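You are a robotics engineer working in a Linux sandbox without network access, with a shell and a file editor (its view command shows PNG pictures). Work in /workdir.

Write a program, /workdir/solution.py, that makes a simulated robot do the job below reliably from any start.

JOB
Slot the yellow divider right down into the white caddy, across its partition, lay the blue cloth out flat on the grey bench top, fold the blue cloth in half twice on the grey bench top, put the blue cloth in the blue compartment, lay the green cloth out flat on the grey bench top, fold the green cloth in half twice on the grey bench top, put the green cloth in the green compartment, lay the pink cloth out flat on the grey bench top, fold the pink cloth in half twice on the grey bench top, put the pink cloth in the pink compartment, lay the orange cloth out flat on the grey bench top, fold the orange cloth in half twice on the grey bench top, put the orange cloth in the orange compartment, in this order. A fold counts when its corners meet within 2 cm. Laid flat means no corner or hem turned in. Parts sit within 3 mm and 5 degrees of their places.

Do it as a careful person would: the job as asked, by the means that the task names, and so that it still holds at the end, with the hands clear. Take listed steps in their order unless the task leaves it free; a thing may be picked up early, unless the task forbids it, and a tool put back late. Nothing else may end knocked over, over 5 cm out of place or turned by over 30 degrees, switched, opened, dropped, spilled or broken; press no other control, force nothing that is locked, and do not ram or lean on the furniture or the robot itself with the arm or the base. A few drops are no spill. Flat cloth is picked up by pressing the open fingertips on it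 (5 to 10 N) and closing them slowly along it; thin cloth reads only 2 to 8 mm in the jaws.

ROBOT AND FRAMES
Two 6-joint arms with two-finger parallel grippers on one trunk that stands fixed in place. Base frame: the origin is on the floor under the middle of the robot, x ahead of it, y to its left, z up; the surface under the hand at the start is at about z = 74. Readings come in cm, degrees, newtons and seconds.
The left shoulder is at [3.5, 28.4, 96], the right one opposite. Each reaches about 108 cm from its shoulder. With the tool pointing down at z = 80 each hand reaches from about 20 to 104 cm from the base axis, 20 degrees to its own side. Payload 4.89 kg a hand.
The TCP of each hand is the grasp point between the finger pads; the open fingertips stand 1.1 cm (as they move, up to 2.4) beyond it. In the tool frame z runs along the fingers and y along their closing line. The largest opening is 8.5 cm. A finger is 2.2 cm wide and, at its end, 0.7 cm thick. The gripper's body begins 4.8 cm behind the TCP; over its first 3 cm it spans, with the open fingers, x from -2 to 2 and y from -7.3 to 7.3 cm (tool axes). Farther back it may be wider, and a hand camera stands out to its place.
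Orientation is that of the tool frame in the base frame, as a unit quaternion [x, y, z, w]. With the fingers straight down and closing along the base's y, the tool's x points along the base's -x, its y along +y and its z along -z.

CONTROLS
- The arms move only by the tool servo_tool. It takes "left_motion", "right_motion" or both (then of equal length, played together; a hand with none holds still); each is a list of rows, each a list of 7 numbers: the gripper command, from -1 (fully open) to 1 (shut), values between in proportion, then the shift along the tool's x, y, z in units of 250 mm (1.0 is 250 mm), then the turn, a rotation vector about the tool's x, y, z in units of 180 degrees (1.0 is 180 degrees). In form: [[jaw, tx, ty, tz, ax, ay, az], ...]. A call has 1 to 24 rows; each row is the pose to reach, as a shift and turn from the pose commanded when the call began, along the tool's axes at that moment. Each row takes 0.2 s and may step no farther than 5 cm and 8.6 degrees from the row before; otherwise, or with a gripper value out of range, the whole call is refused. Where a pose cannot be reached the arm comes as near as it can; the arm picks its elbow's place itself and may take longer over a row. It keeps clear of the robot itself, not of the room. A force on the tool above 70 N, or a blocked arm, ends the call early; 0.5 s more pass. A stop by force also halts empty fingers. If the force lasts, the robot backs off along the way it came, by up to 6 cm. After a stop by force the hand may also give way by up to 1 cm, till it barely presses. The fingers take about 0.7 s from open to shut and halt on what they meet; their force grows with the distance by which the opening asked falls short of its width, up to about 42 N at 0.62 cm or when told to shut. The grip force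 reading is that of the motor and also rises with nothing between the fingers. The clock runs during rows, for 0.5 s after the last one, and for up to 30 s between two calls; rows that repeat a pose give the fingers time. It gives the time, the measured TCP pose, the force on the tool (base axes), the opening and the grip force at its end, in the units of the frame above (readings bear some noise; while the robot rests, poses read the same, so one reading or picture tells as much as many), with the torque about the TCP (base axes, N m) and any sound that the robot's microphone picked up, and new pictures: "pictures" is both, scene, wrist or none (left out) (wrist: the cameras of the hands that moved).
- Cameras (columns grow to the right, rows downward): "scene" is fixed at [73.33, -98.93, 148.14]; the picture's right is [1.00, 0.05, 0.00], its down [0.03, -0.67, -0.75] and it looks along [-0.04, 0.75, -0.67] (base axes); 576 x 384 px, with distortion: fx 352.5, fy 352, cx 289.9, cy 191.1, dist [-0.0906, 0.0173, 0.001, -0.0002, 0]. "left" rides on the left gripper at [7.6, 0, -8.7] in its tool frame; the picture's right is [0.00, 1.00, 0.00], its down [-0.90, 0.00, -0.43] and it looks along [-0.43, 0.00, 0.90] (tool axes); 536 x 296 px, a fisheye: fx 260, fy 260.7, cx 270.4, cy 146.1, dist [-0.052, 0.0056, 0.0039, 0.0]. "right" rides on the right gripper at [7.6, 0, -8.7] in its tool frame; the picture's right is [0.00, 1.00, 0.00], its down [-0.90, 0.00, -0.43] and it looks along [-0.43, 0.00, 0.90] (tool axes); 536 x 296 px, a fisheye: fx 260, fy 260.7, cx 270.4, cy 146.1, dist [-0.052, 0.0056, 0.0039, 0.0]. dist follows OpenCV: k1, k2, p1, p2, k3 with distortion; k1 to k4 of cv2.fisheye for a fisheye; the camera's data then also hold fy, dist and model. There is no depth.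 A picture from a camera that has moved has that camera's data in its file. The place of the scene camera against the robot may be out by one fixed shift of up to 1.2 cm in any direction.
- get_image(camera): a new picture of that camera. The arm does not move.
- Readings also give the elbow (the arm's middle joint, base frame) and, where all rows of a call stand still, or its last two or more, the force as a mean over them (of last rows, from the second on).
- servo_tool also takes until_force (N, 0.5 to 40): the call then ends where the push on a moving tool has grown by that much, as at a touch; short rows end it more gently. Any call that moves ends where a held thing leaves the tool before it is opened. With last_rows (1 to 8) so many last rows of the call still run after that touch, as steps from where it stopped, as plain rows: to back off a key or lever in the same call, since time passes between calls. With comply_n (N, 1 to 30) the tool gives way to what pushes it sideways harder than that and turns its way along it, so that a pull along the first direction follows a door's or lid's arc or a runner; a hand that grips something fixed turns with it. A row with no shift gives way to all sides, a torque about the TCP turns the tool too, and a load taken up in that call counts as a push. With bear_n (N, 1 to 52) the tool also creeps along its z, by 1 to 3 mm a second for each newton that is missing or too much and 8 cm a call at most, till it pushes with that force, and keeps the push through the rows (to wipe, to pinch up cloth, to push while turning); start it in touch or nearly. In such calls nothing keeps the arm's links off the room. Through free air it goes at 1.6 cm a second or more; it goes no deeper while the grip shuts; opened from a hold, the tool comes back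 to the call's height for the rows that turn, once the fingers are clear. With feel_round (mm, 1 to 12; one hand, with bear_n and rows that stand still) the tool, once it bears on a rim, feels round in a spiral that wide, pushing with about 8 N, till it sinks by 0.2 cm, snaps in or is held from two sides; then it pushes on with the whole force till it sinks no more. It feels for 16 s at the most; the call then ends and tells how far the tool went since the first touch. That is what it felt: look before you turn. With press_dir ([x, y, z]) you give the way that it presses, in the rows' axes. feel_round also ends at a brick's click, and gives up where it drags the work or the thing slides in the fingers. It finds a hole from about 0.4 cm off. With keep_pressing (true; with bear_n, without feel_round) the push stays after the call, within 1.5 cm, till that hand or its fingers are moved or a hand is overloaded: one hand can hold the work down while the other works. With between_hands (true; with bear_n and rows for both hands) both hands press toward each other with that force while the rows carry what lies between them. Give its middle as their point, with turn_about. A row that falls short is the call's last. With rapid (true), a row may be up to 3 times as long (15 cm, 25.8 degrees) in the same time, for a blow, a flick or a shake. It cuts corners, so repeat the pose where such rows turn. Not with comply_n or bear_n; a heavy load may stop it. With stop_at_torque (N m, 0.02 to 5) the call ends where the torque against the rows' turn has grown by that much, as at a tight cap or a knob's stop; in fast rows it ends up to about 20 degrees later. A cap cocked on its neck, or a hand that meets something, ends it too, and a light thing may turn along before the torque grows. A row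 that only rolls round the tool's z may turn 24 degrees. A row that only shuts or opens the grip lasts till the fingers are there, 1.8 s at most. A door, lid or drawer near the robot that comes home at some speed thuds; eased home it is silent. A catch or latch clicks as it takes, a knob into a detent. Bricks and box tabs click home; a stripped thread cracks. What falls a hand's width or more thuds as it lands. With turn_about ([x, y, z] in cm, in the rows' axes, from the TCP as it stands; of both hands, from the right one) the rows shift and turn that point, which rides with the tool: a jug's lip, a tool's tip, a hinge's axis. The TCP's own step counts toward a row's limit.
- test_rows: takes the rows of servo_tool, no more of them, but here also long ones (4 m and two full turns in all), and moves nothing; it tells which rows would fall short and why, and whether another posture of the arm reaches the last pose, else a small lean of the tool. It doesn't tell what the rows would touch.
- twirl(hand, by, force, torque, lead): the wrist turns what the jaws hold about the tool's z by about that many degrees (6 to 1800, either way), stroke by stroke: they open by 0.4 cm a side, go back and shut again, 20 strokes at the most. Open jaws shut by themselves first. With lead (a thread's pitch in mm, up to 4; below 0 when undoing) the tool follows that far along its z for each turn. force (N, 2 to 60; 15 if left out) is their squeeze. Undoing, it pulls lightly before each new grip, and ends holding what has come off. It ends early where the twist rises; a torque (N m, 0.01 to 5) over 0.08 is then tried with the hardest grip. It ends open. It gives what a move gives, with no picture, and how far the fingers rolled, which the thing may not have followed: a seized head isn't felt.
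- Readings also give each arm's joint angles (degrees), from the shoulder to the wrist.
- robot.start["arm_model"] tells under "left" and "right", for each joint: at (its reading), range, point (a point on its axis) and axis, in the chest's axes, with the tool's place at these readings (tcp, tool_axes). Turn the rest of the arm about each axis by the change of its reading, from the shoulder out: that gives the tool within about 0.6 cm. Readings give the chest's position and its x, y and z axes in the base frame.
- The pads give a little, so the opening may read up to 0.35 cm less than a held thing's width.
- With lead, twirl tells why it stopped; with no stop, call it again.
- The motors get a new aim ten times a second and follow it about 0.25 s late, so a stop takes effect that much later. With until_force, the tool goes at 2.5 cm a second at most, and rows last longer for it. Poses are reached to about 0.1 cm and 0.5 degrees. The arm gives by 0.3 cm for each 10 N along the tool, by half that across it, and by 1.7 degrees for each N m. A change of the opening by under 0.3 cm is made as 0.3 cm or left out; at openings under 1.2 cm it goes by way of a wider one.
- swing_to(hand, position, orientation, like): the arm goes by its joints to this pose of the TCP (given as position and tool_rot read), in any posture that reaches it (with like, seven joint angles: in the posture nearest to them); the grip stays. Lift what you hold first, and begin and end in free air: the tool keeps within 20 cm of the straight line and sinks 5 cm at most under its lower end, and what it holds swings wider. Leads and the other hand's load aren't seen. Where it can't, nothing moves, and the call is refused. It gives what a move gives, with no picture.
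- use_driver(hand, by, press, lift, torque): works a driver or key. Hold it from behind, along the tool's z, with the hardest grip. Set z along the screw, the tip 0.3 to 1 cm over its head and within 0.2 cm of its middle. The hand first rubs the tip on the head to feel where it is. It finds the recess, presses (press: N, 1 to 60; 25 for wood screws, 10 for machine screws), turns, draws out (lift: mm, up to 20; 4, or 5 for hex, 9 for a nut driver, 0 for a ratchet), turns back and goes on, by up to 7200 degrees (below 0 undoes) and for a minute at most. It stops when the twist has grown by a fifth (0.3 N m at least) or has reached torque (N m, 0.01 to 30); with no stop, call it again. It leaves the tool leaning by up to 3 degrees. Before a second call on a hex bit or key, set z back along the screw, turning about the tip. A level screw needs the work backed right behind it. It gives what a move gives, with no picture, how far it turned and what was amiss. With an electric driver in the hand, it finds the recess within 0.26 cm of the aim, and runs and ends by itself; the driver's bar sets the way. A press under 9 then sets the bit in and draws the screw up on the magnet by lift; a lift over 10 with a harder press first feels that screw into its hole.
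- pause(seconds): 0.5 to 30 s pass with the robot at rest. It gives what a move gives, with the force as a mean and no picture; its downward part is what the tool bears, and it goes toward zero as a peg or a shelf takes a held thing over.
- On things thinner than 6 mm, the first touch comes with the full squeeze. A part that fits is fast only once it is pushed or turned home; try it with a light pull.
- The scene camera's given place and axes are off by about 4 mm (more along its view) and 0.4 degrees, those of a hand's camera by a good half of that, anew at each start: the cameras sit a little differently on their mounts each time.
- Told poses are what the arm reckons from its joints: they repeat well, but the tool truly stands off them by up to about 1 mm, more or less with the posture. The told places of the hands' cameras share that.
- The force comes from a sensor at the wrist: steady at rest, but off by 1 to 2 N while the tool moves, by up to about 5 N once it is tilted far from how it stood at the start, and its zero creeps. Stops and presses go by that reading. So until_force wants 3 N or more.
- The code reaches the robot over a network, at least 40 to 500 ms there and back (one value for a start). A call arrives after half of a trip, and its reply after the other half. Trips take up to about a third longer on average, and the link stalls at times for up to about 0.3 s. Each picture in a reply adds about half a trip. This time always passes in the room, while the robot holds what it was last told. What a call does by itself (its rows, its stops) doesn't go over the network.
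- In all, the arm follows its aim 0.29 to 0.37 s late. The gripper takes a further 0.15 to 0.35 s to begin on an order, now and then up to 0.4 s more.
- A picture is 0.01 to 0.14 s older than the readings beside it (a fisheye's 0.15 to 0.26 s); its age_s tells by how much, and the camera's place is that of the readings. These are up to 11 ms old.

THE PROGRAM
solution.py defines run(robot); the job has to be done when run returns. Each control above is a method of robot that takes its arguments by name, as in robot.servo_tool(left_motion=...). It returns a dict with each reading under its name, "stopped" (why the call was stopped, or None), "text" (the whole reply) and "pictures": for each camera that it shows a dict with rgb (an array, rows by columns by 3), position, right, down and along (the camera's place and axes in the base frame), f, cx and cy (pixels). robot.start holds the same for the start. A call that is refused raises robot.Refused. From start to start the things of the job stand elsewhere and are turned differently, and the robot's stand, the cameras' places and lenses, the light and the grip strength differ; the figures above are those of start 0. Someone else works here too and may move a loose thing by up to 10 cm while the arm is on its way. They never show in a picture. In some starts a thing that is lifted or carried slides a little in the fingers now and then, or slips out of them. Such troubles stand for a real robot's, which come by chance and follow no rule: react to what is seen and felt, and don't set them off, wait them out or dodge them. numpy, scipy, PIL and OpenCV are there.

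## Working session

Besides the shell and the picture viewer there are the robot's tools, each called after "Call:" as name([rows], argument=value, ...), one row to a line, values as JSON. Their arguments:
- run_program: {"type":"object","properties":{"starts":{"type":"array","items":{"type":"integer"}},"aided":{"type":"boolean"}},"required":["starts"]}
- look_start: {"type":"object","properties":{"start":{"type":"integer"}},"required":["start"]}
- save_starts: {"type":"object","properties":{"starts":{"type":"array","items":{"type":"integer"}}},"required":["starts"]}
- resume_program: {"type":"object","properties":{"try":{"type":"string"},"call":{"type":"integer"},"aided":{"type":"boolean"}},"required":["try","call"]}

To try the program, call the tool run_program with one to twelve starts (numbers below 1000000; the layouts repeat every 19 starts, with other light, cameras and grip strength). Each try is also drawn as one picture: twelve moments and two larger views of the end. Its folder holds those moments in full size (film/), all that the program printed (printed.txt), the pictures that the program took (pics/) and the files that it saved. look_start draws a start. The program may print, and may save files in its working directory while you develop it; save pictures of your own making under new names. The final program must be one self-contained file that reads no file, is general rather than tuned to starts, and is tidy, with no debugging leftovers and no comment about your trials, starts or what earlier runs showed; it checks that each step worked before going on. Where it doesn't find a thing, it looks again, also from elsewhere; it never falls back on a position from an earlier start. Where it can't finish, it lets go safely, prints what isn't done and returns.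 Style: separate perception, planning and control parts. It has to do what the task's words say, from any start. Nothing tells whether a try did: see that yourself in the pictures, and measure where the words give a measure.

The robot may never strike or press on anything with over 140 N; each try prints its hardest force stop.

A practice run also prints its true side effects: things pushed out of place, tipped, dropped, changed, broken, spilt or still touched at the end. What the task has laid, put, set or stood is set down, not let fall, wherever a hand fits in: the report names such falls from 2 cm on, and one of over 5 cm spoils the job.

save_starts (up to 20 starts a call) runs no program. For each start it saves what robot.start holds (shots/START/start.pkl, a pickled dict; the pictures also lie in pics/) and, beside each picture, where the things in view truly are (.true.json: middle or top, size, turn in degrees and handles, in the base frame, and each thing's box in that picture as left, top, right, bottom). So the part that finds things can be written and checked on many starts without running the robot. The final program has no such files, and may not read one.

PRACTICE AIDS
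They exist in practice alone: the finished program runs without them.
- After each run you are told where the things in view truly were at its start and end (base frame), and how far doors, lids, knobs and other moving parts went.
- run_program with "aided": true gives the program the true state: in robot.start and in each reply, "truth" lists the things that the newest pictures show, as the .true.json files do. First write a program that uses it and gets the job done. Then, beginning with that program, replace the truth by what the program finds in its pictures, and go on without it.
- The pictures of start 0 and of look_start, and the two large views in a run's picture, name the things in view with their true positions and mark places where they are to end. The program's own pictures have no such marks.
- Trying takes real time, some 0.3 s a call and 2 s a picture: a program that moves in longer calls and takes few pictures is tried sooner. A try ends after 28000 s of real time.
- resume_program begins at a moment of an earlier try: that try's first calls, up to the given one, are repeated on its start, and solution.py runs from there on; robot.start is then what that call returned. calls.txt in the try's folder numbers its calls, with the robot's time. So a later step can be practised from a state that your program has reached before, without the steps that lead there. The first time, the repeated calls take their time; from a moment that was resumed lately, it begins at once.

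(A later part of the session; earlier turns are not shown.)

```bash
cd /workdir && ls && wc -l src/* && cat build.sh && cat src/p7_job.py
```

```text
__pycache__
build.sh
col.py
d1.py
ed.py
film.py
hang.py
lg.sh
lib.py
lk.sh
ml.sh
mock.py
mont.py
old
peek.py
pics
pl.py
pv.py
res.sh
rr.sh
runs
sheet.py
shots
solution.py
src
start0
t1.py
t10.py
t11.py
t12.py
t2.py
t3.py
t4.py
t5.py
t6.py
t7.py
t8.py
t9.py
tv.py
v
ws.py
z.py
zj.py
zz.py
    84 src/base0.py
     1 src/cap.py
    38 src/dev.py
    55 src/dev2.py
     8 src/dev3.py
   119 src/e.py
    20 src/e1.py
    14 src/e10.py
    13 src/e11.py
    12 src/e12.py
    24 src/e13.py
    48 src/e14.py
    68 src/e15.py
    59 src/e16.py
    90 src/e17.py
    93 src/e18.py
    63 src/e19.py
    30 src/e2.py
    83 src/e20.py
    93 src/e21.py
    64 src/e22.py
    48 src/e23.py
    25 src/e3.py
    33 src/e4.py
    39 src/e5.py
    77 src/e6.py
    27 src/e7.py
    36 src/e8.py
    37 src/e9.py
    26 src/eh.txt
    82 src/ex.py
    25 src/geo.py
    92 src/p0_head.py
   302 src/p1_percep.py
   235 src/p2_cloth.py
   170 src/p3_plan.py
   389 src/p4_clothplan.py
   126 src/p5_control.py
   219 src/p6_hands.py
   256 src/p7_job.py
  3323 total
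#!/bin/bash
cd /workdir
if [ -n "$1" ]; then cat src/p[0-9]*.py src/dev.py src/dev2.py src/dev3.py src/$1 > solution.py; else cat src/p[0-9]*.py > solution.py; fi
cat src/p[0-9]*.py > lib.py
python3 -m py_compile solution.py
# ======================================================================================
# The job
# ======================================================================================

class Step:
    def __init__(self, lookout):
        self.lookout, self.hands, self.arms, self.reach = lookout, lookout.hands, lookout.arms, lookout.reach


class DividerStep(Step):
    """Takes the divider from its stand and slots it into the caddy."""

    name = "slotting the divider into the caddy"

    def do(self):
        divider = None
        for _ in range(5):
            try:
                self.carry_in(divider or self.lookout.see_divider())
            except Trouble as trouble:
                print(f"The divider needs another go: {trouble}.")
            divider = self.feel_in_slot() if self.lookout.caddy else None
            if divider and abs(divider_seat(self.lookout.caddy).to_own(divider.to_base(DIVIDER_ENDS))[:, 2]).max() < 0.3:
                return
        raise Trouble("the divider would not go home")

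    def holds(self, view):
        return divider_in_place(view, divider_seat(self.lookout.caddy))

    def carry_in(self, divider):
        """Carries the divider into its slot, or back to where it stood if it doesn't go in."""
        hand, caddy = self.lookout.hand, self.lookout.caddy
        if not divider_in_place(self.lookout.look_from(hand, divider_grip(divider, 3.0).raised(4)), divider):
            raise Trouble("it has been moved")
        try:
            self.hands.take(hand, divider_grip(divider, 3.0))
            self.hands.carry(hand, slotting(divider_seat(caddy))[0])
            view = self.arms.look(hand)
            if sum(label_in_place(view, caddy, colour) for colour in CLOTHS) < 2:
                raise Trouble("the caddy has been moved")
            if self.hands.slot(hand, divider_seat(caddy)) > 0.6:
                raise Trouble("it has not found its slot")
        except Trouble:
            if self.hands.holding():
                self.hands.put_back(hand, divider_grip(divider))
            raise
        finally:
            self.arms.open([hand], 3.0)

    def feel_in_slot(self):
        """The divider's pose, from a press on either end, if it stands in its slot. Otherwise None."""
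        if not self.holds(self.lookout.see_caddy()):
            return None
        hand, seat = self.lookout.hand, divider_seat(self.lookout.caddy)
        tops = seat.to_base(DIVIDER_ENDS + [0, 0, DIVIDER_SIZE[2] / 2])
        near, far = (self.hands.feel(hand, top, seat.yaw - 90 * SIDE[hand], CADDY_HEIGHT + 0.5) - top[2] for top in tops)
        return Placed(seat.to_base([0, 0, (near + far) / 2]), seat.yaw, heading([norm(tops[1] - tops[0]), near - far]))


class ClothStep(Step):
    """Lays a cloth out, folds it twice and puts it away. Where a part of that turns out badly, it starts afresh."""

    MOST_ATTEMPTS, MOST_MOVES = 7, 45
    PATIENCE = 4  # after so many fruitless spreads with two hands the cloth is hung from one corner

    def __init__(self, lookout, colour):
        super().__init__(lookout)
        self.colour = colour
        self.name = f"laying out, folding and putting away the {colour} cloth"
        self.moves = iter(range(self.MOST_MOVES))
        self.patience = self.PATIENCE
        self.clearings = 3  # how often another cloth may yet be laid aside
        self.slides = 6  # how often this one may yet be drawn back from the bench's edge
        self.leeway = 0.0  # how much of the checks' safety margin is given up
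        self.near = None  # where the cloth was last laid down
        self.laid = np.zeros(2)  # the way that it was laid down
        self.shunned = []  # the places where pinching it is of no use
        self.stroked = []  # the hems that have been stroked out since

    def do(self):
        for attempt in range(self.MOST_ATTEMPTS):
            self.leeway = 0.07 * attempt
            try:
                return self.stow(*self.fold_again(self.fold(self.lay_flat())))
            except Trouble as trouble:
                self.recover(trouble)
        raise Trouble(f"the {self.colour} cloth went wrong time after time")

    def holds(self, view):
        return label_covered(view, self.lookout.caddy, self.colour)

    def recover(self, trouble):
        print(f"The {self.colour} cloth needs another go: {trouble}.")
        self.hands.let_go(self.spot())

    def room(self):
        return Room(self.lookout.bench, self.colour)

    def spot(self):
        return work_spot(self.room(), self.reach)

    def note_laid(self, spot, plan):
        self.lookout.bench.forget(self.colour)
        self.near, self.laid, self.shunned, self.stroked = spot[:2], plan.track.way, [], []

    def see(self, height, thickness):
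        cloth = self.lookout.see_cloth(self.colour, height, thickness, self.near)
        if cloth is None:
            raise Trouble("it is not on the bench")
        return cloth

    # ---- laying out ----

    def lay_flat(self):
        """Spreads and smooths the cloth till nothing is turned in. Gives the flat cloth."""
        limit = 0.05
        for _ in self.moves:
            try:
                cloth = self.lookout.see_cloth(self.colour, 38 if self.near is None else 48, 0.15, self.near)
                if cloth is None:
                    self.take_out()
                    continue
                if cloth.opened > 0.8 or cloth.opened > 0.66 and cloth.dent() < 2.5:
                    if self.slide_back(cloth):
                        continue
                    limit, self.patience = min(limit + 0.04, 0.4), self.PATIENCE
                    if cloth.unevenness() > (limit if self.stroked else -0.25) and self.stroke(cloth):
                        continue
                    if cloth.unevenness() <= limit:
                        return cloth
                if not self.make_room():
                    self.spread(cloth, self.spot())
            except Trouble as trouble:
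                self.recover(trouble)
        raise Trouble("it would not lie flat")

    def spread(self, cloth, spot):
        most_hands = 2 if self.patience > 0 else 1
        plan = self.hands.choose(spreads(cloth, spot, self.reach, self.room(), self.shunned, self.laid, most_hands))
        try:
            self.hands.spread(plan)
        except Trouble:
            missed = [hand for hand in plan.grips if hand not in self.hands.holding(0.12)]
            self.shunned += [plan.grips[hand].xy for hand in missed or plan.grips]
            raise
        self.patience = self.patience - 1 if len(plan.grips) == 2 else self.PATIENCE
        self.note_laid(spot, plan)

    def slide_back(self, cloth):
        """Draws the cloth away from the bench's edge. Gives whether that was needed."""
        plan = sliding_back(cloth, self.spot(), self.room())
        if plan is None or self.slides == 0:
            return False
        self.slides -= 1
        self.hands.stroke(self.hands.choose([plan]))
        return True

    def stroke(self, cloth):
        """Strokes out the hem that needs it most. Gives whether there was one to be tried."""
        hems = hems_to_stroke(cloth, self.laid, self.stroked)
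        if hems:
            self.stroked.append(hems[0].outward)
            self.hands.stroke(self.hands.choose(strokings(hems[0], self.reach.bench_z)))
        return bool(hems)

    def make_room(self):
        """Lays another cloth aside if it lies where this one is to be laid out. Gives whether there was one."""
        spot = self.spot()
        others = set(self.lookout.bench.cloths_in(rectangle(spot, 0, CLOTH_SIDE, CLOTH_SIDE))) - {self.colour}
        if not others or self.clearings == 0:
            return False
        self.clearings -= 1
        other = ClothStep(self.lookout, min(others))
        cloth, room = other.see(42, 0.15), other.room()
        plan = self.hands.choose(spreads(cloth, spot, self.reach, room, [], other.laid, 1))
        self.hands.pinch(plan.grips)
        self.arms.follow(plan.ascent(self.reach)[:1], step=4)
        self.hands.let_go(place_aside(spot, room))
        self.lookout.look_down(spot[:2] + [15, 0], 48)
        return True

    def take_out(self):
        """Takes the cloth out of the caddy and lays it on the bench."""
        view, spot = self.lookout.see_caddy(), self.spot()
        caddy = self.lookout.caddy
        for place in places_in_caddy(view, caddy, self.colour):
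            if all(norm(place[:2] - tried) > 2 for tried in self.shunned):
                self.shunned.append(place[:2])
                bites = [(place, direction(caddy.yaw + by), direction(caddy.yaw + by + 90)) for by in (0, 90)]
                plan = self.hands.choose(one_hand_spreads(bites, spot, self.reach, self.room()))
                self.hands.spread(plan)
                self.lookout.bare_labels.add(self.colour)
                return self.note_laid(spot, plan)
        raise Trouble("it is nowhere to be seen")

    # ---- folding and putting away ----

    def fold(self, flat):
        spot = self.spot()
        plan = self.hands.choose(first_folds(flat, spot, self.room(), self.laid))
        self.hands.fold(plan)
        self.note_laid(spot, plan)
        cloth = self.see(42, 0.4)
        self.shunned = [corner for corner in cloth.frame if (corner - cloth.middle) @ self.laid > 0]
        if cloth.first_fold_error(self.laid) > self.leeway:
            raise Trouble("the corners of the first fold don't meet")
        return cloth

    def fold_again(self, doubled):
        """Gives the folded cloth and the direction of the corner where its four own corners lie."""
        plan = self.hands.choose(second_folds(doubled, self.reach.bench_z, self.room()))
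        self.hands.flip(plan)
        open_corner = unit(plan.track.way - self.laid)
        self.note_laid(doubled.middle + CLOTH_SIDE / 4 * plan.track.way, plan)
        cloth = self.see(30, 0.7)
        self.shunned = [corner for corner in cloth.frame if unit(corner - cloth.middle) @ open_corner < 0.7]
        self.patience = 0
        if cloth.second_fold_error(open_corner) > self.leeway:
            raise Trouble("the corners of the second fold don't meet")
        return cloth, open_corner

    def stow(self, cloth, open_corner):
        caddy = self.lookout.caddy
        goal = Placed(caddy.to_base([*LABELS[self.colour], 0]), caddy.yaw)
        plan = self.hands.choose(stowings(cloth, open_corner, goal, self.reach))
        self.hands.clamp(plan.edge)
        self.arms.follow(plan.ascent(self.reach), step=2.7)
        if not label_in_place(self.arms.look(*plan.grips), caddy, self.colour):
            self.hands.let_go(self.spot())
            self.lookout.see_caddy()
            raise Trouble("the caddy has been moved")
        self.hands.lay(plan)
        self.lookout.bench.forget(self.colour)
        self.lookout.bare_labels.discard(self.colour)
        view = self.lookout.look_down(goal.position[:2], 30)
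        if stowing_error(view, caddy, self.colour, plan.turned(open_corner)) > 2 * self.leeway:
            self.take_out()
            raise Trouble("it did not stay folded in its compartment")


def run(robot):
    lookout = Lookout(Hands(Arms(robot), Reach(robot.start)))
    steps = [DividerStep(lookout)] + [ClothStep(lookout, colour) for colour in CLOTHS]
    done = []
    try:
        for step in steps:
            step.do()
            done.append(step)
        view = lookout.see_caddy()
        done = [step for step in steps if step.holds(view)]
    except Trouble as trouble:
        print(f"Giving up: {trouble}.")
    with contextlib.suppress(Trouble):
        lookout.hands.travel(lookout.reach.with_rests({}, lookout.arms.poses()))
    undone = [step.name for step in steps if step not in done]
    print("Not done: " + "; ".join(undone) + "." if undone else "The job is done.")
```

```bash
cd /workdir && cat src/p6_hands.py
```

```text
class Hands:
    """What the hands do over the bench."""

    def __init__(self, arms, reach):
        self.arms, self.reach = arms, reach

    def route(self, *stages):
        """The way to the first of some stages and on through the others; a hand that has no part in them rests."""
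        now = self.arms.poses()
        route = self.reach.route(now, stages[0]) + [self.reach.with_rests(stage, now) for stage in stages[1:]]
        moving = [hand for hand in HANDS
                  if hand in stages[0] or not all(self.arms.is_at(hand, stage[hand]) for stage in route)]
        return [{hand: stage[hand] for hand in moving} for stage in route]

    def travel(self, *stages):
        self.arms.follow(self.route(*stages))

    def choose(self, plans):
        """The first of some plans that the arms can carry out."""
        for plan in itertools.islice((plan for plan in plans if plan.suits(self.reach)), 40):
            if self.arms.can_follow(self.route(*plan.landmarks(self.reach))):
                return plan
        raise Trouble("the arms cannot get at it")

    def lifts(self, hands, *heights):
        return [{hand: now.raised(height) for hand, now in self.arms.poses(hands).items()} for height in heights]

    def holding(self, least=0.02):
        return [hand for hand in HANDS if self.arms.opening[hand] == 0 and self.arms.width(hand) > least]

    def check_hold(self, hands, least=0.02):
        if len(self.holding(least)) < len(hands):
            raise Trouble("the fingers hold nothing")

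    def feel(self, hand, point, yaw, above=1.2, press=4):
        """Presses the shut fingertips on a surface at about a point. Gives the surface's height."""
        pose = touching(point, point[2], yaw)
        self.travel({hand: pose.raised(above)})
        self.arms.move([{hand: pose.raised(-1.0)}], step=0.25, until_force=press)
        self.arms.move(self.lifts([hand], 0, 0, 0), bear_n=press)
        return self.arms.pose(hand).tips[2]

    # ---- the divider ----

    def take(self, hand, grip):
        self.arms.follow([{hand: grip}], step=0.5, until_force=8)
        self.arms.shut([hand])
        self.check_hold([hand])

    def carry(self, hand, goal):
        """Lifts what a hand holds straight up to a goal's height, and takes it there."""
        self.arms.follow([{hand: self.arms.pose(hand).at(z=goal.position[2])}, {hand: goal}, {hand: goal}], step=2)
        self.check_hold([hand])

    def slot(self, hand, seat):
        """Works the held divider down toward its seat. Gives how far above it the divider has stopped."""
        self.arms.move([{hand: pose} for pose in slotting(seat)], step=0.3, until_force=18)
        self.check_hold([hand])
        return self.arms.pose(hand).position[2] - divider_grip(seat).position[2]

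    def put_back(self, hand, grip):
        self.carry(hand, grip.raised(7))
        self.arms.move([{hand: grip}], step=0.4, until_force=8)

    # ---- cloth ----

    def pinch(self, poses):
        """Presses the open fingertips on cloth, shuts them along it and lifts a little."""
        self.travel(*({hand: pose.raised(height) for hand, pose in poses.items()} for height in (0.9, 0.4, 0.18)))
        self.arms.shut(poses, rows=int(1.4 * max(pose.opening for pose in poses.values()) + 0.6), bear_n=7)
        self.arms.move(self.lifts(poses, 0.25, 0.3, 0.35, 0.5, 3))
        self.check_hold(poses, 0.12)

    def lay(self, plan, opening=2.4):
        """Lays the hanging cloth down and lets go of it."""
        self.check_hold(plan.grips)
        self.arms.follow(plan.descent(), step=2.7)
        self.arms.open(plan.grips, opening)
        self.arms.move([plan.retreat(opening)], step=2)

    def spread(self, plan):
        """Lifts a cloth till it hangs free, and lays it down along the plan's track."""
        self.pinch(plan.grips)
        self.arms.follow(plan.ascent(self.reach), step=4)
        self.lay(self.stretch(plan) if len(plan.grips) == 2 else plan, 1.5)

    def stretch(self, plan):
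        """Draws the hands apart till the cloth between them is just taut. Gives the plan for that span."""
        widest = replace(plan, track=plan.track.spanning(1.3 * CLOTH_SIDE))
        self.arms.move([widest.hanging()], step=0.2, until_force=3)
        left, right = self.arms.poses().values()
        return replace(plan, track=plan.track.spanning(norm(left.tips - right.tips) - 0.4))

    def stroke(self, plan):
        self.travel(*plan.approach())
        self.arms.follow(plan.push(), bear_n=5)

    def fold(self, plan):
        self.pinch(plan.grips)
        self.arms.follow(plan.ascent(self.reach), step=2.7)
        self.lay(plan)

    def clamp(self, edge, thickness=0.0):
        """Takes all layers of a folded cloth: one finger stands on it, the other scrapes its edges up to that one."""
        self.travel(*(edge.clamping(CLAMP_OPENING, thickness, height) for height in (1.5, 0.6, 0.2)))
        openings = CLAMP_OPENING, CLAMP_OPENING, *np.linspace(CLAMP_OPENING, LEAST_OPENING, 10)
        self.arms.move([edge.clamping(opening, thickness) for opening in openings], bear_n=5)
        self.arms.move([edge.clamping(0, thickness)] * 3)
        self.arms.move([edge.clamping(0, thickness, 0.4), edge.at(0, 1.5, 4.5)])
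        self.check_hold(edge.yaws, 0.12)

    def flip(self, plan):
        self.clamp(plan.edge)
        self.arms.follow(plan.ascent(self.reach), step=2.7)
        self.lay(plan, 1.6)
        self.stroke(plan.smoothing())

    def let_go(self, spot):
        """Opens and clears the hands. A cloth that hangs from them is first laid down about a spot."""
        held = self.arms.poses(self.holding())
        if any(pose.tips[2] > spot[2] + 5 for pose in held.values()):
            shift = spot - np.mean([pose.tips for pose in held.values()], 0)
            stages = [{hand: self.reach.drawn_in(hand, pose.but(position=pose.position + by)) for hand, pose in held.items()}
                      for by in (at_height(shift, 0) - [7, 0, 0], shift + [7, 0, 2])]
            self.arms.move(self.route(*stages), step=2.7)
        self.arms.open(HANDS, 3.0)
        self.arms.move([{hand: self.reach.drawn_in(hand, now.raised(8)) for hand, now in self.arms.poses().items()}])


class Lookout:
    """Takes the hands' cameras to where they are needed, and keeps what they have shown."""

    def __init__(self, hands):
        self.hands, self.arms, self.reach = hands, hands.arms, hands.reach
        self.bench = BenchMap()
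        self.caddy = None
        self.bare_labels = set(CLOTHS)
        self.hand = "right"  # the leading hand, which is the one on the caddy's side

    @property
    def z(self):
        return self.reach.bench_z

    def look_from(self, hand, pose):
        pose = self.reach.drawn_in(hand, pose)
        self.arms.move(self.hands.route({hand: pose}, {hand: pose}))
        return self.arms.look(hand)

    def look_down(self, xy, height):
        """Takes a picture from over a place, with the leading hand where it can get there."""
        options = {hand: self.reach.lookout(hand, xy, self.z + height, self.arms.pose(hand).yaw) for hand in HANDS}
        hand = min(HANDS, key=lambda hand: options[hand][0] + 5 * (hand != self.hand))
        view = self.look_from(hand, options[hand][1] or self.reach.rest(hand))
        if self.caddy:
            self.bench.update(view, self.z)
        return view

    def search(self, name, spot, first_views):
        """Gives what 'spot' finds in the first picture that shows it, looking over the whole bench if need be."""
        further = (self.look_down(xy, 50) for xy in ((60, -40), (75, -15), (45, -15), (45, 25), (75, 25)))
        for view in itertools.chain(first_views, further):
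            found = spot(view)
            if found:
                return found, view
        raise Trouble(f"the {name} is nowhere to be seen")

    def note_caddy(self, caddy):
        self.caddy = caddy
        self.bench.solids["caddy"] = rectangle(caddy.position, caddy.yaw, CADDY_SIDE + 2, CADDY_SIDE + 2)

    def see_caddy(self):
        caddy, view = self.search("caddy", lambda view: spot_caddy(view, self.z),
                                  [self.look_down(self.caddy.position[:2], 42)])
        if self.bare_labels:
            self.note_caddy(measure_caddy([view], caddy, self.bare_labels)[0])
        elif norm(caddy.position - self.caddy.position) > 1.5:
            self.note_caddy(caddy)
        return view

    def survey(self):
        """Finds the caddy, and from it the bench's height and the true place of the leading hand's camera."""
        self.note_caddy(self.search("caddy", lambda view: spot_caddy(view, self.z), [self.arms.look("scene")])[0])
        self.hand = min(HANDS, key=lambda hand: norm(self.caddy.position - self.reach.base[hand]))
        views, side = [self.see_caddy()], SIDE[self.hand]
        for inward, height, yaw, lean in ((8, 32, 90, -22), (0, 20, 0, -18), (-4, 30, -90, -22), (34, 30, -90, 8)):
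            place = self.caddy.position[:2] - [0, side * inward]
            views.append(self.look_from(self.hand, viewpoint(place, self.z + height, -side * yaw, lean)))
        caddy, _ = measure_caddy(views, self.caddy, calibrate=True, height_leeway=5)
        floor = self.hands.feel(self.hand, caddy.to_base([*LABELS["blue"], 0]), 0.0)
        caddy, self.arms.mount_error[self.hand] = measure_caddy(
            views, Placed(at_height(caddy.position, floor), caddy.yaw), calibrate=True)
        self.note_caddy(caddy)
        self.reach.bench_z = floor - CADDY_FLOOR
        return views

    def see_divider(self):
        """Measures the caddy, and the divider in its stand."""
        views = self.survey()
        divider, _ = self.search("upright divider", lambda view: spot_divider(view, self.z + 5.8), views)
        divider = measure_divider(views, replace(divider, yaw=wrap(divider.yaw, 180)))
        self.bench.solids["stand"] = rectangle(divider.position, divider.yaw, *STAND_SIZE)
        return divider

    def see_cloth(self, colour, height, thickness, near=None):
        """Looks at a cloth, from elsewhere if need be, till its whole outline shows. None if it isn't on the bench."""
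        elsewhere = [(55, 0), (75, 25), (75, -25), (50, 35)]
        cloth = None
        for _ in range(7):
            near = self.bench.place_of(colour) if near is None else near
            if near is None and not elsewhere:
                break
            near = elsewhere.pop(0) if near is None else near
            cloth = find_cloth(self.look_down(near, height), colour, self.z + thickness, near, self.bench.solids["caddy"])
            if cloth and cloth.whole:
                break
            near, height = cloth and cloth.middle, min(height + 5, 55)
        return cloth
```

```bash
cd /workdir && cat src/p4_clothplan.py
```

```text
# ---- handling the divider --------------------------------------------------------------

DIVIDER_GRIP = np.array([-1.9, 0.0, 2.3])  # beside the middle, so that the fingers clear the partition


def divider_grip(divider, opening=0.0):
    return Pose(divider.to_base(DIVIDER_GRIP), divider.yaw, -divider.dip, opening)


def divider_seat(caddy):
    return Placed(caddy.to_base([0, 0, DIVIDER_SIZE[2] / 2]), wrap(caddy.yaw, 180))


def slotting(seat):
    """The hand's poses that work the divider in, weaving so that it finds its way: first the far end into its slot,
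    then the near end, then the notch over the partition."""
    rim = CADDY_HEIGHT - CADDY_FLOOR
    along, across, about_end = np.array([[1, 0, 0, 0, 0], [0, 1, 0, 0, 0], [0, 0.5, 0, -np.degrees(1 / DIVIDER_SIZE[0]), 0]])

    def weave(first, last, way, swings):
        return [(x, 0, z, 0, dip) + swing * way for (x, z, dip), swing in zip(np.linspace(first, last, len(swings)), swings)]

    points = [(-0.3, 0, rim + 1.8, 0, 3.5),
              *weave((-0.3, rim + 1.05, 3.5), (-0.3, rim + 0.4, 3.5), across, [0.25, -0.25] * 3),
              *weave((-0.15, rim + 0.2, 3.5), (0.5, rim - 0.8, 3.5), across, [0.25, -0.25] * 3 + [0.17, -0.12, 0.07, 0]),
              *weave((0.5, rim - 0.8, 3), (0.65, rim - 0.8, -0.3), about_end, 0.6 * np.sin(np.linspace(0, 4 * np.pi, 33))),
              *weave((0.3, rim / 2 + 0.15, 0), (0.3, rim / 2 - 0.6, 0), along, [0.3, -0.3] * 3 + [0]), (0.3, 0, -0.4, 0, 0)]
    return [divider_grip(Placed(seat.to_base(point[:3]), seat.yaw + point[3], point[4])) for point in points]


# ---- handling cloth --------------------------------------------------------------------

IN_JAWS = 1.7  # how much of a pinched cloth is drawn up between the fingers
HEM = 2.3  # how far from its edge a cloth is pinched
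BITE = 3.5  # how far from their edge the layers of a folded cloth are clamped
CLAMP_OPENING = 5.6


@dataclass(frozen=True)
class Track:
    """A straight way over a surface for one hand, or for two side by side."""
    origin: np.ndarray
    way: np.ndarray
    yaws: dict
    sense: float = 0.0  # 1 where the left hand keeps to the left of the way, -1 where the right one does
    span: float = 0.0
    splay: float = 0.0  # how far two hands lean away from each other

    def at(self, along, height, tilt=0.0, opening=0.0):
        """The hands' poses at a point of the track; with a positive tilt the wrists go ahead."""
        poses = {}
        for hand, yaw in self.yaws.items():
            outward = self.sense * SIDE[hand] * leftward(self.way)
            xy = self.origin[:2] + along * self.way + outward * self.span / 2
            poses[hand] = touching(xy, self.origin[2] + height, yaw, opening, tilt * self.way + self.splay * outward)
        return poses

    def clamping(self, opening, thickness=0.0, height=0.2):
        """The poses that keep the rear fingers at the origin, on a folded cloth, and the front ones on the bench."""
        tilt = heading([max(opening, LEAST_OPENING) + FINGERTIP_HALF_SIZE[1], thickness])
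        return self.at(max(opening / 2, 0.3), height, max(tilt, 4.5), opening)

    def moved(self, middle, by, ahead):
        """The track turned by an angle, with its origin so far ahead of a place."""
        way = direction(heading(self.way) + by)
        return replace(self, origin=middle + ahead * at_height(way, 0), way=way,
                       yaws={hand: yaw + by for hand, yaw in self.yaws.items()})

    def spanning(self, span):
        return replace(self, span=span, splay=float(np.clip(2 * (19 - span), 0, 16)))


@dataclass(frozen=True)
class Laying:
    """How a cloth is taken up, hung from the hands and laid down along a track, up to the track's origin."""
    grips: dict
    track: Track
    free: float  # how far the cloth hangs below the fingertips
    drag: float  # how far its end is drawn over the surface
    tilt: float
    height: float = 0.3

    def turned(self, way):
        """How a direction in the cloth lies once the cloth has been laid down."""
        hand, grip = next(iter(self.grips.items()))
        return direction(heading(way) + self.track.yaws[hand] - grip.yaw)

    def hanging(self, clearance=2.5):
        return self.track.at(-self.free - self.drag - 2, self.free + clearance)

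    def ascent(self, reach):
        lifts = [{hand: pose.raised(share * (self.free + 1.5)).but(opening=0.0) for hand, pose in self.grips.items()}
                 for share in (1, 0.75, 0.5, 0.25)]
        return [next(filter(reach.allows, lifts), lifts[-1]), self.hanging()]

    def descent(self):
        at, free = self.track.at, self.free
        return [at(-free - self.drag, free), at(-free - self.drag / 2, free - 1.5), at(-free, free - 3),
                at(-1.5, 3, self.tilt), at(0, self.height, self.tilt)]

    def retreat(self, opening):
        return self.track.at(0.3 + self.tilt / 12, self.height + 3.6 - self.tilt / 16, self.tilt, opening)

    def landmarks(self, reach):
        return [self.grips, *self.ascent(reach), self.descent()[-1], self.retreat(2.4)]

    def suits(self, reach):
        stages = [reach.with_rests(stage) for stage in self.landmarks(reach)]
        return reach.allows(*stages) and reach.passes(*stages[1:3])


@dataclass(frozen=True)
class ClampedLaying(Laying):
    """A laying that begins with a clamp on all layers of a folded cloth, and ends with smoothing what was clamped."""
    edge: Track = None

    def smoothing(self):
        """The pushing finger keeps high till it is over the edge, so that it cannot drag the top layers along."""
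        course = [(0.55 * (opening - 1.5), np.interp(opening, (4.2, 5.1), (-8, -2)), opening)
                  for opening in np.linspace(1.5, 5.9, 11)]
        return Stroking([self.track.moved(self.track.origin + [0, 0, 0.5], 0, -2.1)], course)

    def landmarks(self, reach):
        return super().landmarks(reach) + self.smoothing().landmarks(reach)


class Flipping(ClampedLaying):
    """Turns one end of a doubled cloth over, on a slack arc, onto the other end."""

    def ascent(self, reach):
        return [self.edge.at(-along * self.free, height * self.free) for along, height in ((0.2, 0.5), (0.7, 0.87))]

    def descent(self):
        at, free = self.track.at, self.free
        return [at(-0.8 * free, 0.8 * free, self.tilt / 3), at(-0.24 * free, 0.42 * free, self.tilt),
                at(0, self.height, self.tilt)]


class Stowing(ClampedLaying):
    """Carries a folded cloth over the caddy's walls."""

    def ascent(self, reach):
        clearance = DIVIDER_SIZE[2] + 3
        return [self.edge.at(-4, self.free), self.edge.at(-4, self.free + clearance), self.hanging(clearance)]

    def descent(self):
        return [self.hanging(), *super().descent()]


@dataclass(frozen=True)
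class Stroking:
    """How the hands go along tracks while they press on a cloth."""
    tracks: list
    course: list  # row by row: how far along, the tilt and the opening

    def at(self, height, along, tilt, opening):
        return {hand: pose for track in self.tracks for hand, pose in track.at(along, height, tilt, opening).items()}

    def approach(self):
        return [self.at(height, *self.course[0]) for height in (1.2, 0.7, 0.2)]

    def push(self):
        return [self.at(0.2, *row) for row in (self.course[0], *self.course, self.course[-1])]

    def landmarks(self, reach):
        return [self.at(7, *self.course[0]), self.at(0, *self.course[0]), self.at(0, *self.course[-1])]

    def suits(self, reach):
        return reach.allows(*self.landmarks(reach))


def in_order(options):
    return [plan for _, plan in sorted(options, key=lambda option: option[0])]


def work_spot(room, reach):
    """The place with the most room for the flat cloth where both hands can work on it."""
    xy, cell = room.bench.xy, room.bench.CELL
    steps = np.arange(-20, 20.1, cell)
    margin = np.maximum(abs(steps)[:, None], abs(steps)) - CLOTH_SIDE / 2
    crowding = cv2.filter2D(room.hindrance, -1, np.float32(np.exp(-np.maximum(margin - 1, 0) / 2)))
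    cost = crowding * cell ** 2 + 0.04 * norm(xy - [55, 0]) ** 2
    near = norm(xy - [55, 0]) < 30
    for spot in at_height(xy[near][np.argsort(cost[near])[::5]], reach.bench_z):
        track = Track(spot, direction(0), {"left": -90, "right": 90}, 1, 20)
        if reach.allows(track.at(CLOTH_SIDE / 2 + 6, CLOTH_SIDE)):
            return spot
    raise Trouble("there is no room on the bench")


def place_aside(spot, room):
    """A free place behind the work spot."""
    return min((spot + [23, shift, 0] for shift in range(-15, 26, 5)),
               key=lambda place: room.crowding(rectangle(place, 0, 22, 22)))


def bite(corner, forward, z):
    """Where to pinch beside a corner so as to hold one of its sides level, the way that side runs, and the way in."""
    side = corner.ahead if forward else corner.behind
    inward = leftward(side) if forward else -leftward(side)
    other = corner.behind if forward else corner.ahead
    narrowing = np.clip(HEM * (other @ side) / max(other @ inward, 0.3), -0.5, 2.0)
    return at_height(corner.tip + (2.8 + narrowing) * side + HEM * inward, z), side, inward


def two_hand_spreads(bites, spot, reach, room):
    """The ways to spread a cloth by the hem between two bites, the easiest first."""
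    free = CLOTH_SIDE - HEM - IN_JAWS
    options = []
    for sense, flips, lean in itertools.product((1, -1), ((0, 0), (0, 1), (1, 0)), (0, 10, 18)):
        held = dict(zip(HANDS, bites[::sense]))
        chord = held["right"][0] - held["left"][0]
        swing = wrap(heading(chord) + 90)
        yaws = {hand: SIDE[hand] * (180 * flip - 90) for hand, flip in zip(HANDS, flips)}
        track = Track(spot, np.array([sense, 0.0]), yaws, sense).spanning(np.clip(norm(chord) - 1.5, 9, 19))
        grips = {}
        for hand, (place, side, _) in held.items():
            yaw = yaws[hand] + swing + wrap(heading(side) - heading(SIDE[hand] * chord))
            grips[hand] = touching(place, place[2], yaw, 3.6, -lean * direction(yaw) * (direction(yaw) @ side))
        if abs(swing) < 125 and reach.allows(grips):
            cost = abs(swing) + 60 * sum(flips) + 2 * lean + 15 * sense - 8 * min(reach.gap(grips), 5)
            options += [(cost - 3 * tilt - 8 * drag + 10 * shift,
                         Laying(grips, track.moved(spot + [shift, 0, 0], 0, free - CLOTH_SIDE / 2), free, drag, tilt))
                        for tilt, drag, shift in itertools.product((40, 25, 10), (7, 4), (0, 3))]
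    return in_order(options)


def one_hand_spreads(bites, spot, reach, room):
    """The ways to hang a cloth from one of some bites and lay it down again, the easiest first."""
    half = CLOTH_SIDE / np.sqrt(2)
    free = 2 * half - HEM - IN_JAWS - 1
    beds = [(spot + [0, shift, 0], bearing) for bearing in (-115, -90, -65, 65, 90, 115) for shift in (-5, 0, 5, 10)]
    costs = [room.crowding(rectangle(middle, bearing, 2 * half + 12, 20)) + norm(middle - spot) + abs(abs(bearing) - 90) / 6
             for middle, bearing in beds]
    options = []
    for hand, (place, side, inward), lean, facing in itertools.product(HANDS, bites, (0, 15, -15), (1, -1)):
        yaw = wrap(heading(facing * side), about=reach.bearing(hand, place))
        grips = {hand: touching(place, place[2], yaw, 3.6, lean * direction(yaw))}
        if reach.allows(grips, {hand: grips[hand].raised(7)}):
            for cost, (middle, bearing) in zip(costs, beds):
                by = wrap(yaw + bearing - heading(inward), about=reach.bearing(hand, middle)) - yaw
                track = Track(middle, inward, {hand: yaw}).moved(middle, by, free - half)
                options.append((cost + abs(by) / 15 + abs(lean), Laying(grips, track, free, 4, 30)))
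    return in_order(options)


def pair_promise(cloth, first, second, laid):
    """How likely two corners, anticlockwise in this order, are the two ends of a hem that isn't turned in."""
    chord = second.tip - first.tip
    run = (second.place - first.place) % cloth.perimeter
    bends = [abs(wrap(heading(way) - heading(chord))) for way in (first.ahead, -second.behind)]
    doubt = ((max(norm(chord) - CLOTH_SIDE - 0.5, 0) / 1.5) ** 2 + (max(run - CLOTH_SIDE - 1, 0) / 7) ** 2
             + (max(CLOTH_SIDE - 3 - run, 0) / 3.5) ** 2 + (max(max(bends) - 45, 0) / 30) ** 2)
    if cloth.opened > 0.72:
        doubt += 2 * np.clip(CLOTH_SIDE - 0.8 - norm(chord), 0, 2) + 2 * (1 - cross(unit(chord), laid))
    return np.sqrt(first.promise * second.promise) * (np.exp(-doubt / 2) + 0.02) * (13 < norm(chord) < 33)


def spreads(cloth, spot, reach, room, shunned, laid, most_hands):
    """The ways to open a cloth out, the most promising first.

    They keep off the shunned places. 'laid' is the way that the cloth was last laid down, or zero.
    """
    hull = cv2.convexHull(np.float32(cloth.outline))[:, 0]
    corners, lifted = [], laid.any()
    for corner in cloth.corners():
        promise = corner.promise + (0.15 if lifted else 0.02) * corner.pointed * (depth_inside(hull, corner.tip) < 1)
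        promise *= 0.2 ** sum(norm(corner.tip - place) < 5 for place in shunned)
        corners.append(replace(corner, promise=promise / (1 + room.crowding(rectangle(corner.tip, 0, 5, 5)) / 4)))
    choices = [(-corner.promise * (0.03 if lifted else 0.2) * min(norm(corner.tip - cloth.middle) / 14, 1.2),
                (one_hand_spreads, corner, corner)) for corner in corners]
    if most_hands == 2:
        choices += [(-pair_promise(cloth, *pair, laid), (two_hand_spreads, *pair))
                    for pair in itertools.permutations(corners, 2)]
    for planner, first, second in in_order(choice for choice in choices if choice[0] < 0):
        bites = bite(first, True, reach.bench_z), bite(second, False, reach.bench_z)
        if all(room.fingers_fit(place) for place, _, _ in bites):
            plans = (plan for plan in planner(bites, spot, reach, room) if plan.suits(reach))
            yield from itertools.compress(plans, (rank in (0, 1, 3, 6, 10, 15) for rank in range(16)))


def hems_to_stroke(cloth, laid, stroked):
    """The near and the far hem, as far as they are worth stroking out; the one that was held last comes first."""
    options = []
    for hem in cloth.hems():
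        times = sum(hem.outward @ way > 0.7 for way in stroked)
        need = max(hem.nicks + hem.short * (1 if hem.outward @ laid > 0 else 0.7))
        if abs(hem.outward[0]) > 0.7 and times < 2 and len(stroked) < 3 and (need > 0.6 or not stroked):
            options.append((0.5 * times - need if stroked else -hem.outward @ laid, hem))
    return in_order(options)


def strokings(hem, z):
    """The ways to stroke out both ends of a hem: one finger of each hand holds the cloth, the other pushes on.

    Where a corner is missing, the stroke turns toward it.
    """
    course = [(0.6 * (opening - 1.5), -3.5, opening) for opening in np.linspace(1.5, FULL_OPENING, 10)]
    for share in (1, 0):
        tracks = []
        for hand, k in zip(HANDS, np.argsort(-hem.ends[:, 1])):
            inward = unit(hem.ends[1 - k] - hem.ends[k])
            fan = share * np.clip((hem.nicks[k] - 0.4) / (hem.short[k] + 0.5), 0, 0.8)
            way = unit(hem.outward - fan * inward)
            back = np.clip(hem.short[k] + 2 * hem.nicks[k] + 1 + fan, 4.6 + fan, 9)
            origin = hem.ends[k] + 2.1 * (1 - fan) * inward - back * way
            tracks.append(Track(at_height(origin, z), way, {hand: wrap(heading(way) + 90, 180, -90 * SIDE[hand])}))
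        yield Stroking(tracks, course)


def sliding_back(cloth, spot, room):
    """The way to draw a nearly flat cloth back to the work spot if it has crept up to the bench's edge, or None."""
    near, *_, far = sorted(cloth.hems(), key=lambda hem: hem.outward[0])
    distance = CLOTH_SIDE / 2 - (far.ends.mean(0) - spot[:2]) @ far.outward
    if distance < 2 or not any(room.is_hard(end + 2 * near.outward) for end in near.ends):
        return None
    return Stroking([across_hem(far, 1, spot[2], 0)], [(along, 0, 0) for along in np.linspace(0, distance + 1, 12)])


def midlines(frame, z, inset):
    """The tracks that put both hands on a midline of a frame, with their cameras outward."""
    middles = (frame + np.roll(frame, -1, 0)) / 2 - frame.mean(0)
    for to_left, sense in itertools.product(middles, (1, -1)):
        swing = wrap(heading(to_left) - 90)
        if abs(swing) < 100:
            yield Track(at_height(frame.mean(0), z), -sense * leftward(unit(to_left)),
                        {hand: swing - 90 * SIDE[hand] for hand in HANDS}, sense, 2 * (norm(to_left) - inset)), swing


def first_folds(cloth, spot, room, laid):
    """The ways to lift the flat cloth by its midline and lay it down doubled, turned to suit the second fold.

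    The half that ends up underneath loses length in the bend, so the pinch lies a little behind the midline.
    """
    free = CLOTH_SIDE / 2 - IN_JAWS
    options = []
    for (line, swing), across, tilt, shift in itertools.product(
            midlines(cloth.frame, spot[2], 1.9), (-75, -60, -45, 45, 60, 75), (35, 20, 5), (0, -5, 5)):
        middle = spot + [0, shift, 0]
        track = line.moved(middle, across - swing, free + 0.7 - CLOTH_SIDE / 4)
        bed = rectangle(middle[:2] - 2 * track.way, heading(track.way), 22, CLOTH_SIDE + 4)
        cost = (abs(swing) + abs(across - swing) / 4 + abs(abs(across) - 65) - 2 * tilt + 60 * (line.way @ laid)
                + abs(shift) + room.crowding(bed))
        options.append((cost, Laying(line.at(-0.3, 0, 0, 3.4), track, free, 8, tilt, 1.6)))
    return in_order(options)


def across_hem(hem, sense, z, splay):
    """The track that leads both hands outward over the ends of a hem, with their cameras outward."""
    along = hem.ends[1] - hem.ends[0]
    yaws = {hand: wrap(heading(sense * along) - 90) - 90 * SIDE[hand] for hand in HANDS}
    return Track(at_height(hem.ends.mean(0) - BITE * hem.outward, z), hem.outward, yaws, sense, norm(along) - 4.2, splay)


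def footing(edge, room):
    """How much is in the way of the fingers that come down on the bench to clamp an edge."""
    return room.crowding(rectangle(edge.origin[:2] + CLAMP_OPENING * edge.way, heading(edge.way), 3, edge.span + 3))


def second_folds(cloth, z, room):
    """The ways to turn one end of the doubled cloth over onto the other."""
    ends = sorted(cloth.hems(), key=lambda hem: norm(hem.ends[1] - hem.ends[0]))[:2]
    options = []
    for (held, other), sense, splay, tilt in itertools.product(
            (ends, ends[::-1]), (1, -1), (6, 9, 12, 16, 20), (40, 25, 10)):
        edge, track = across_hem(held, sense, z, splay), across_hem(other, -sense, z, splay)
        plan = Flipping(edge.clamping(CLAMP_OPENING), track.moved(track.origin, 0, 0.7),
                        norm(track.origin - edge.origin) / 2, 0, tilt, 1.1, edge)
        if sense * held.outward[0] > -0.2:
            options.append((5 * splay - 2 * tilt + 3 * footing(edge, room), plan))
    return in_order(options)


def stowings(cloth, open_corner, goal, reach):
    """The ways to hang a folded cloth from its four own corners and lay it down about a goal."""
    k = np.argmax(cloth.frame @ open_corner)
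    way, diagonal = unit(cloth.frame[k] - cloth.frame[k - 2]), CLOTH_SIDE / np.sqrt(2)
    bite = BITE + 0.5
    place = at_height(cloth.frame[k] - bite * way, reach.bench_z)
    options = []
    for hand, quarter, corner, tilt in itertools.product(HANDS, (90, -90), (45, 135, 225, 315), (25, 10, 0)):
        yaw = wrap(heading(way) + quarter, about=reach.bearing(hand, place))
        edge = Track(place, way, {hand: yaw})
        by = wrap(goal.yaw + corner + quarter, about=reach.bearing(hand, goal.position)) - yaw
        track = edge.moved(goal.position, by, diagonal / 2 - bite - 0.4)
        options.append((abs(by) + abs(yaw) / 4 + norm(goal.position - reach.base[hand]) - 4 * tilt,
                        Stowing(edge.clamping(CLAMP_OPENING), track, diagonal - bite, 2, tilt, 1.0, edge)))
    return in_order(options)
```

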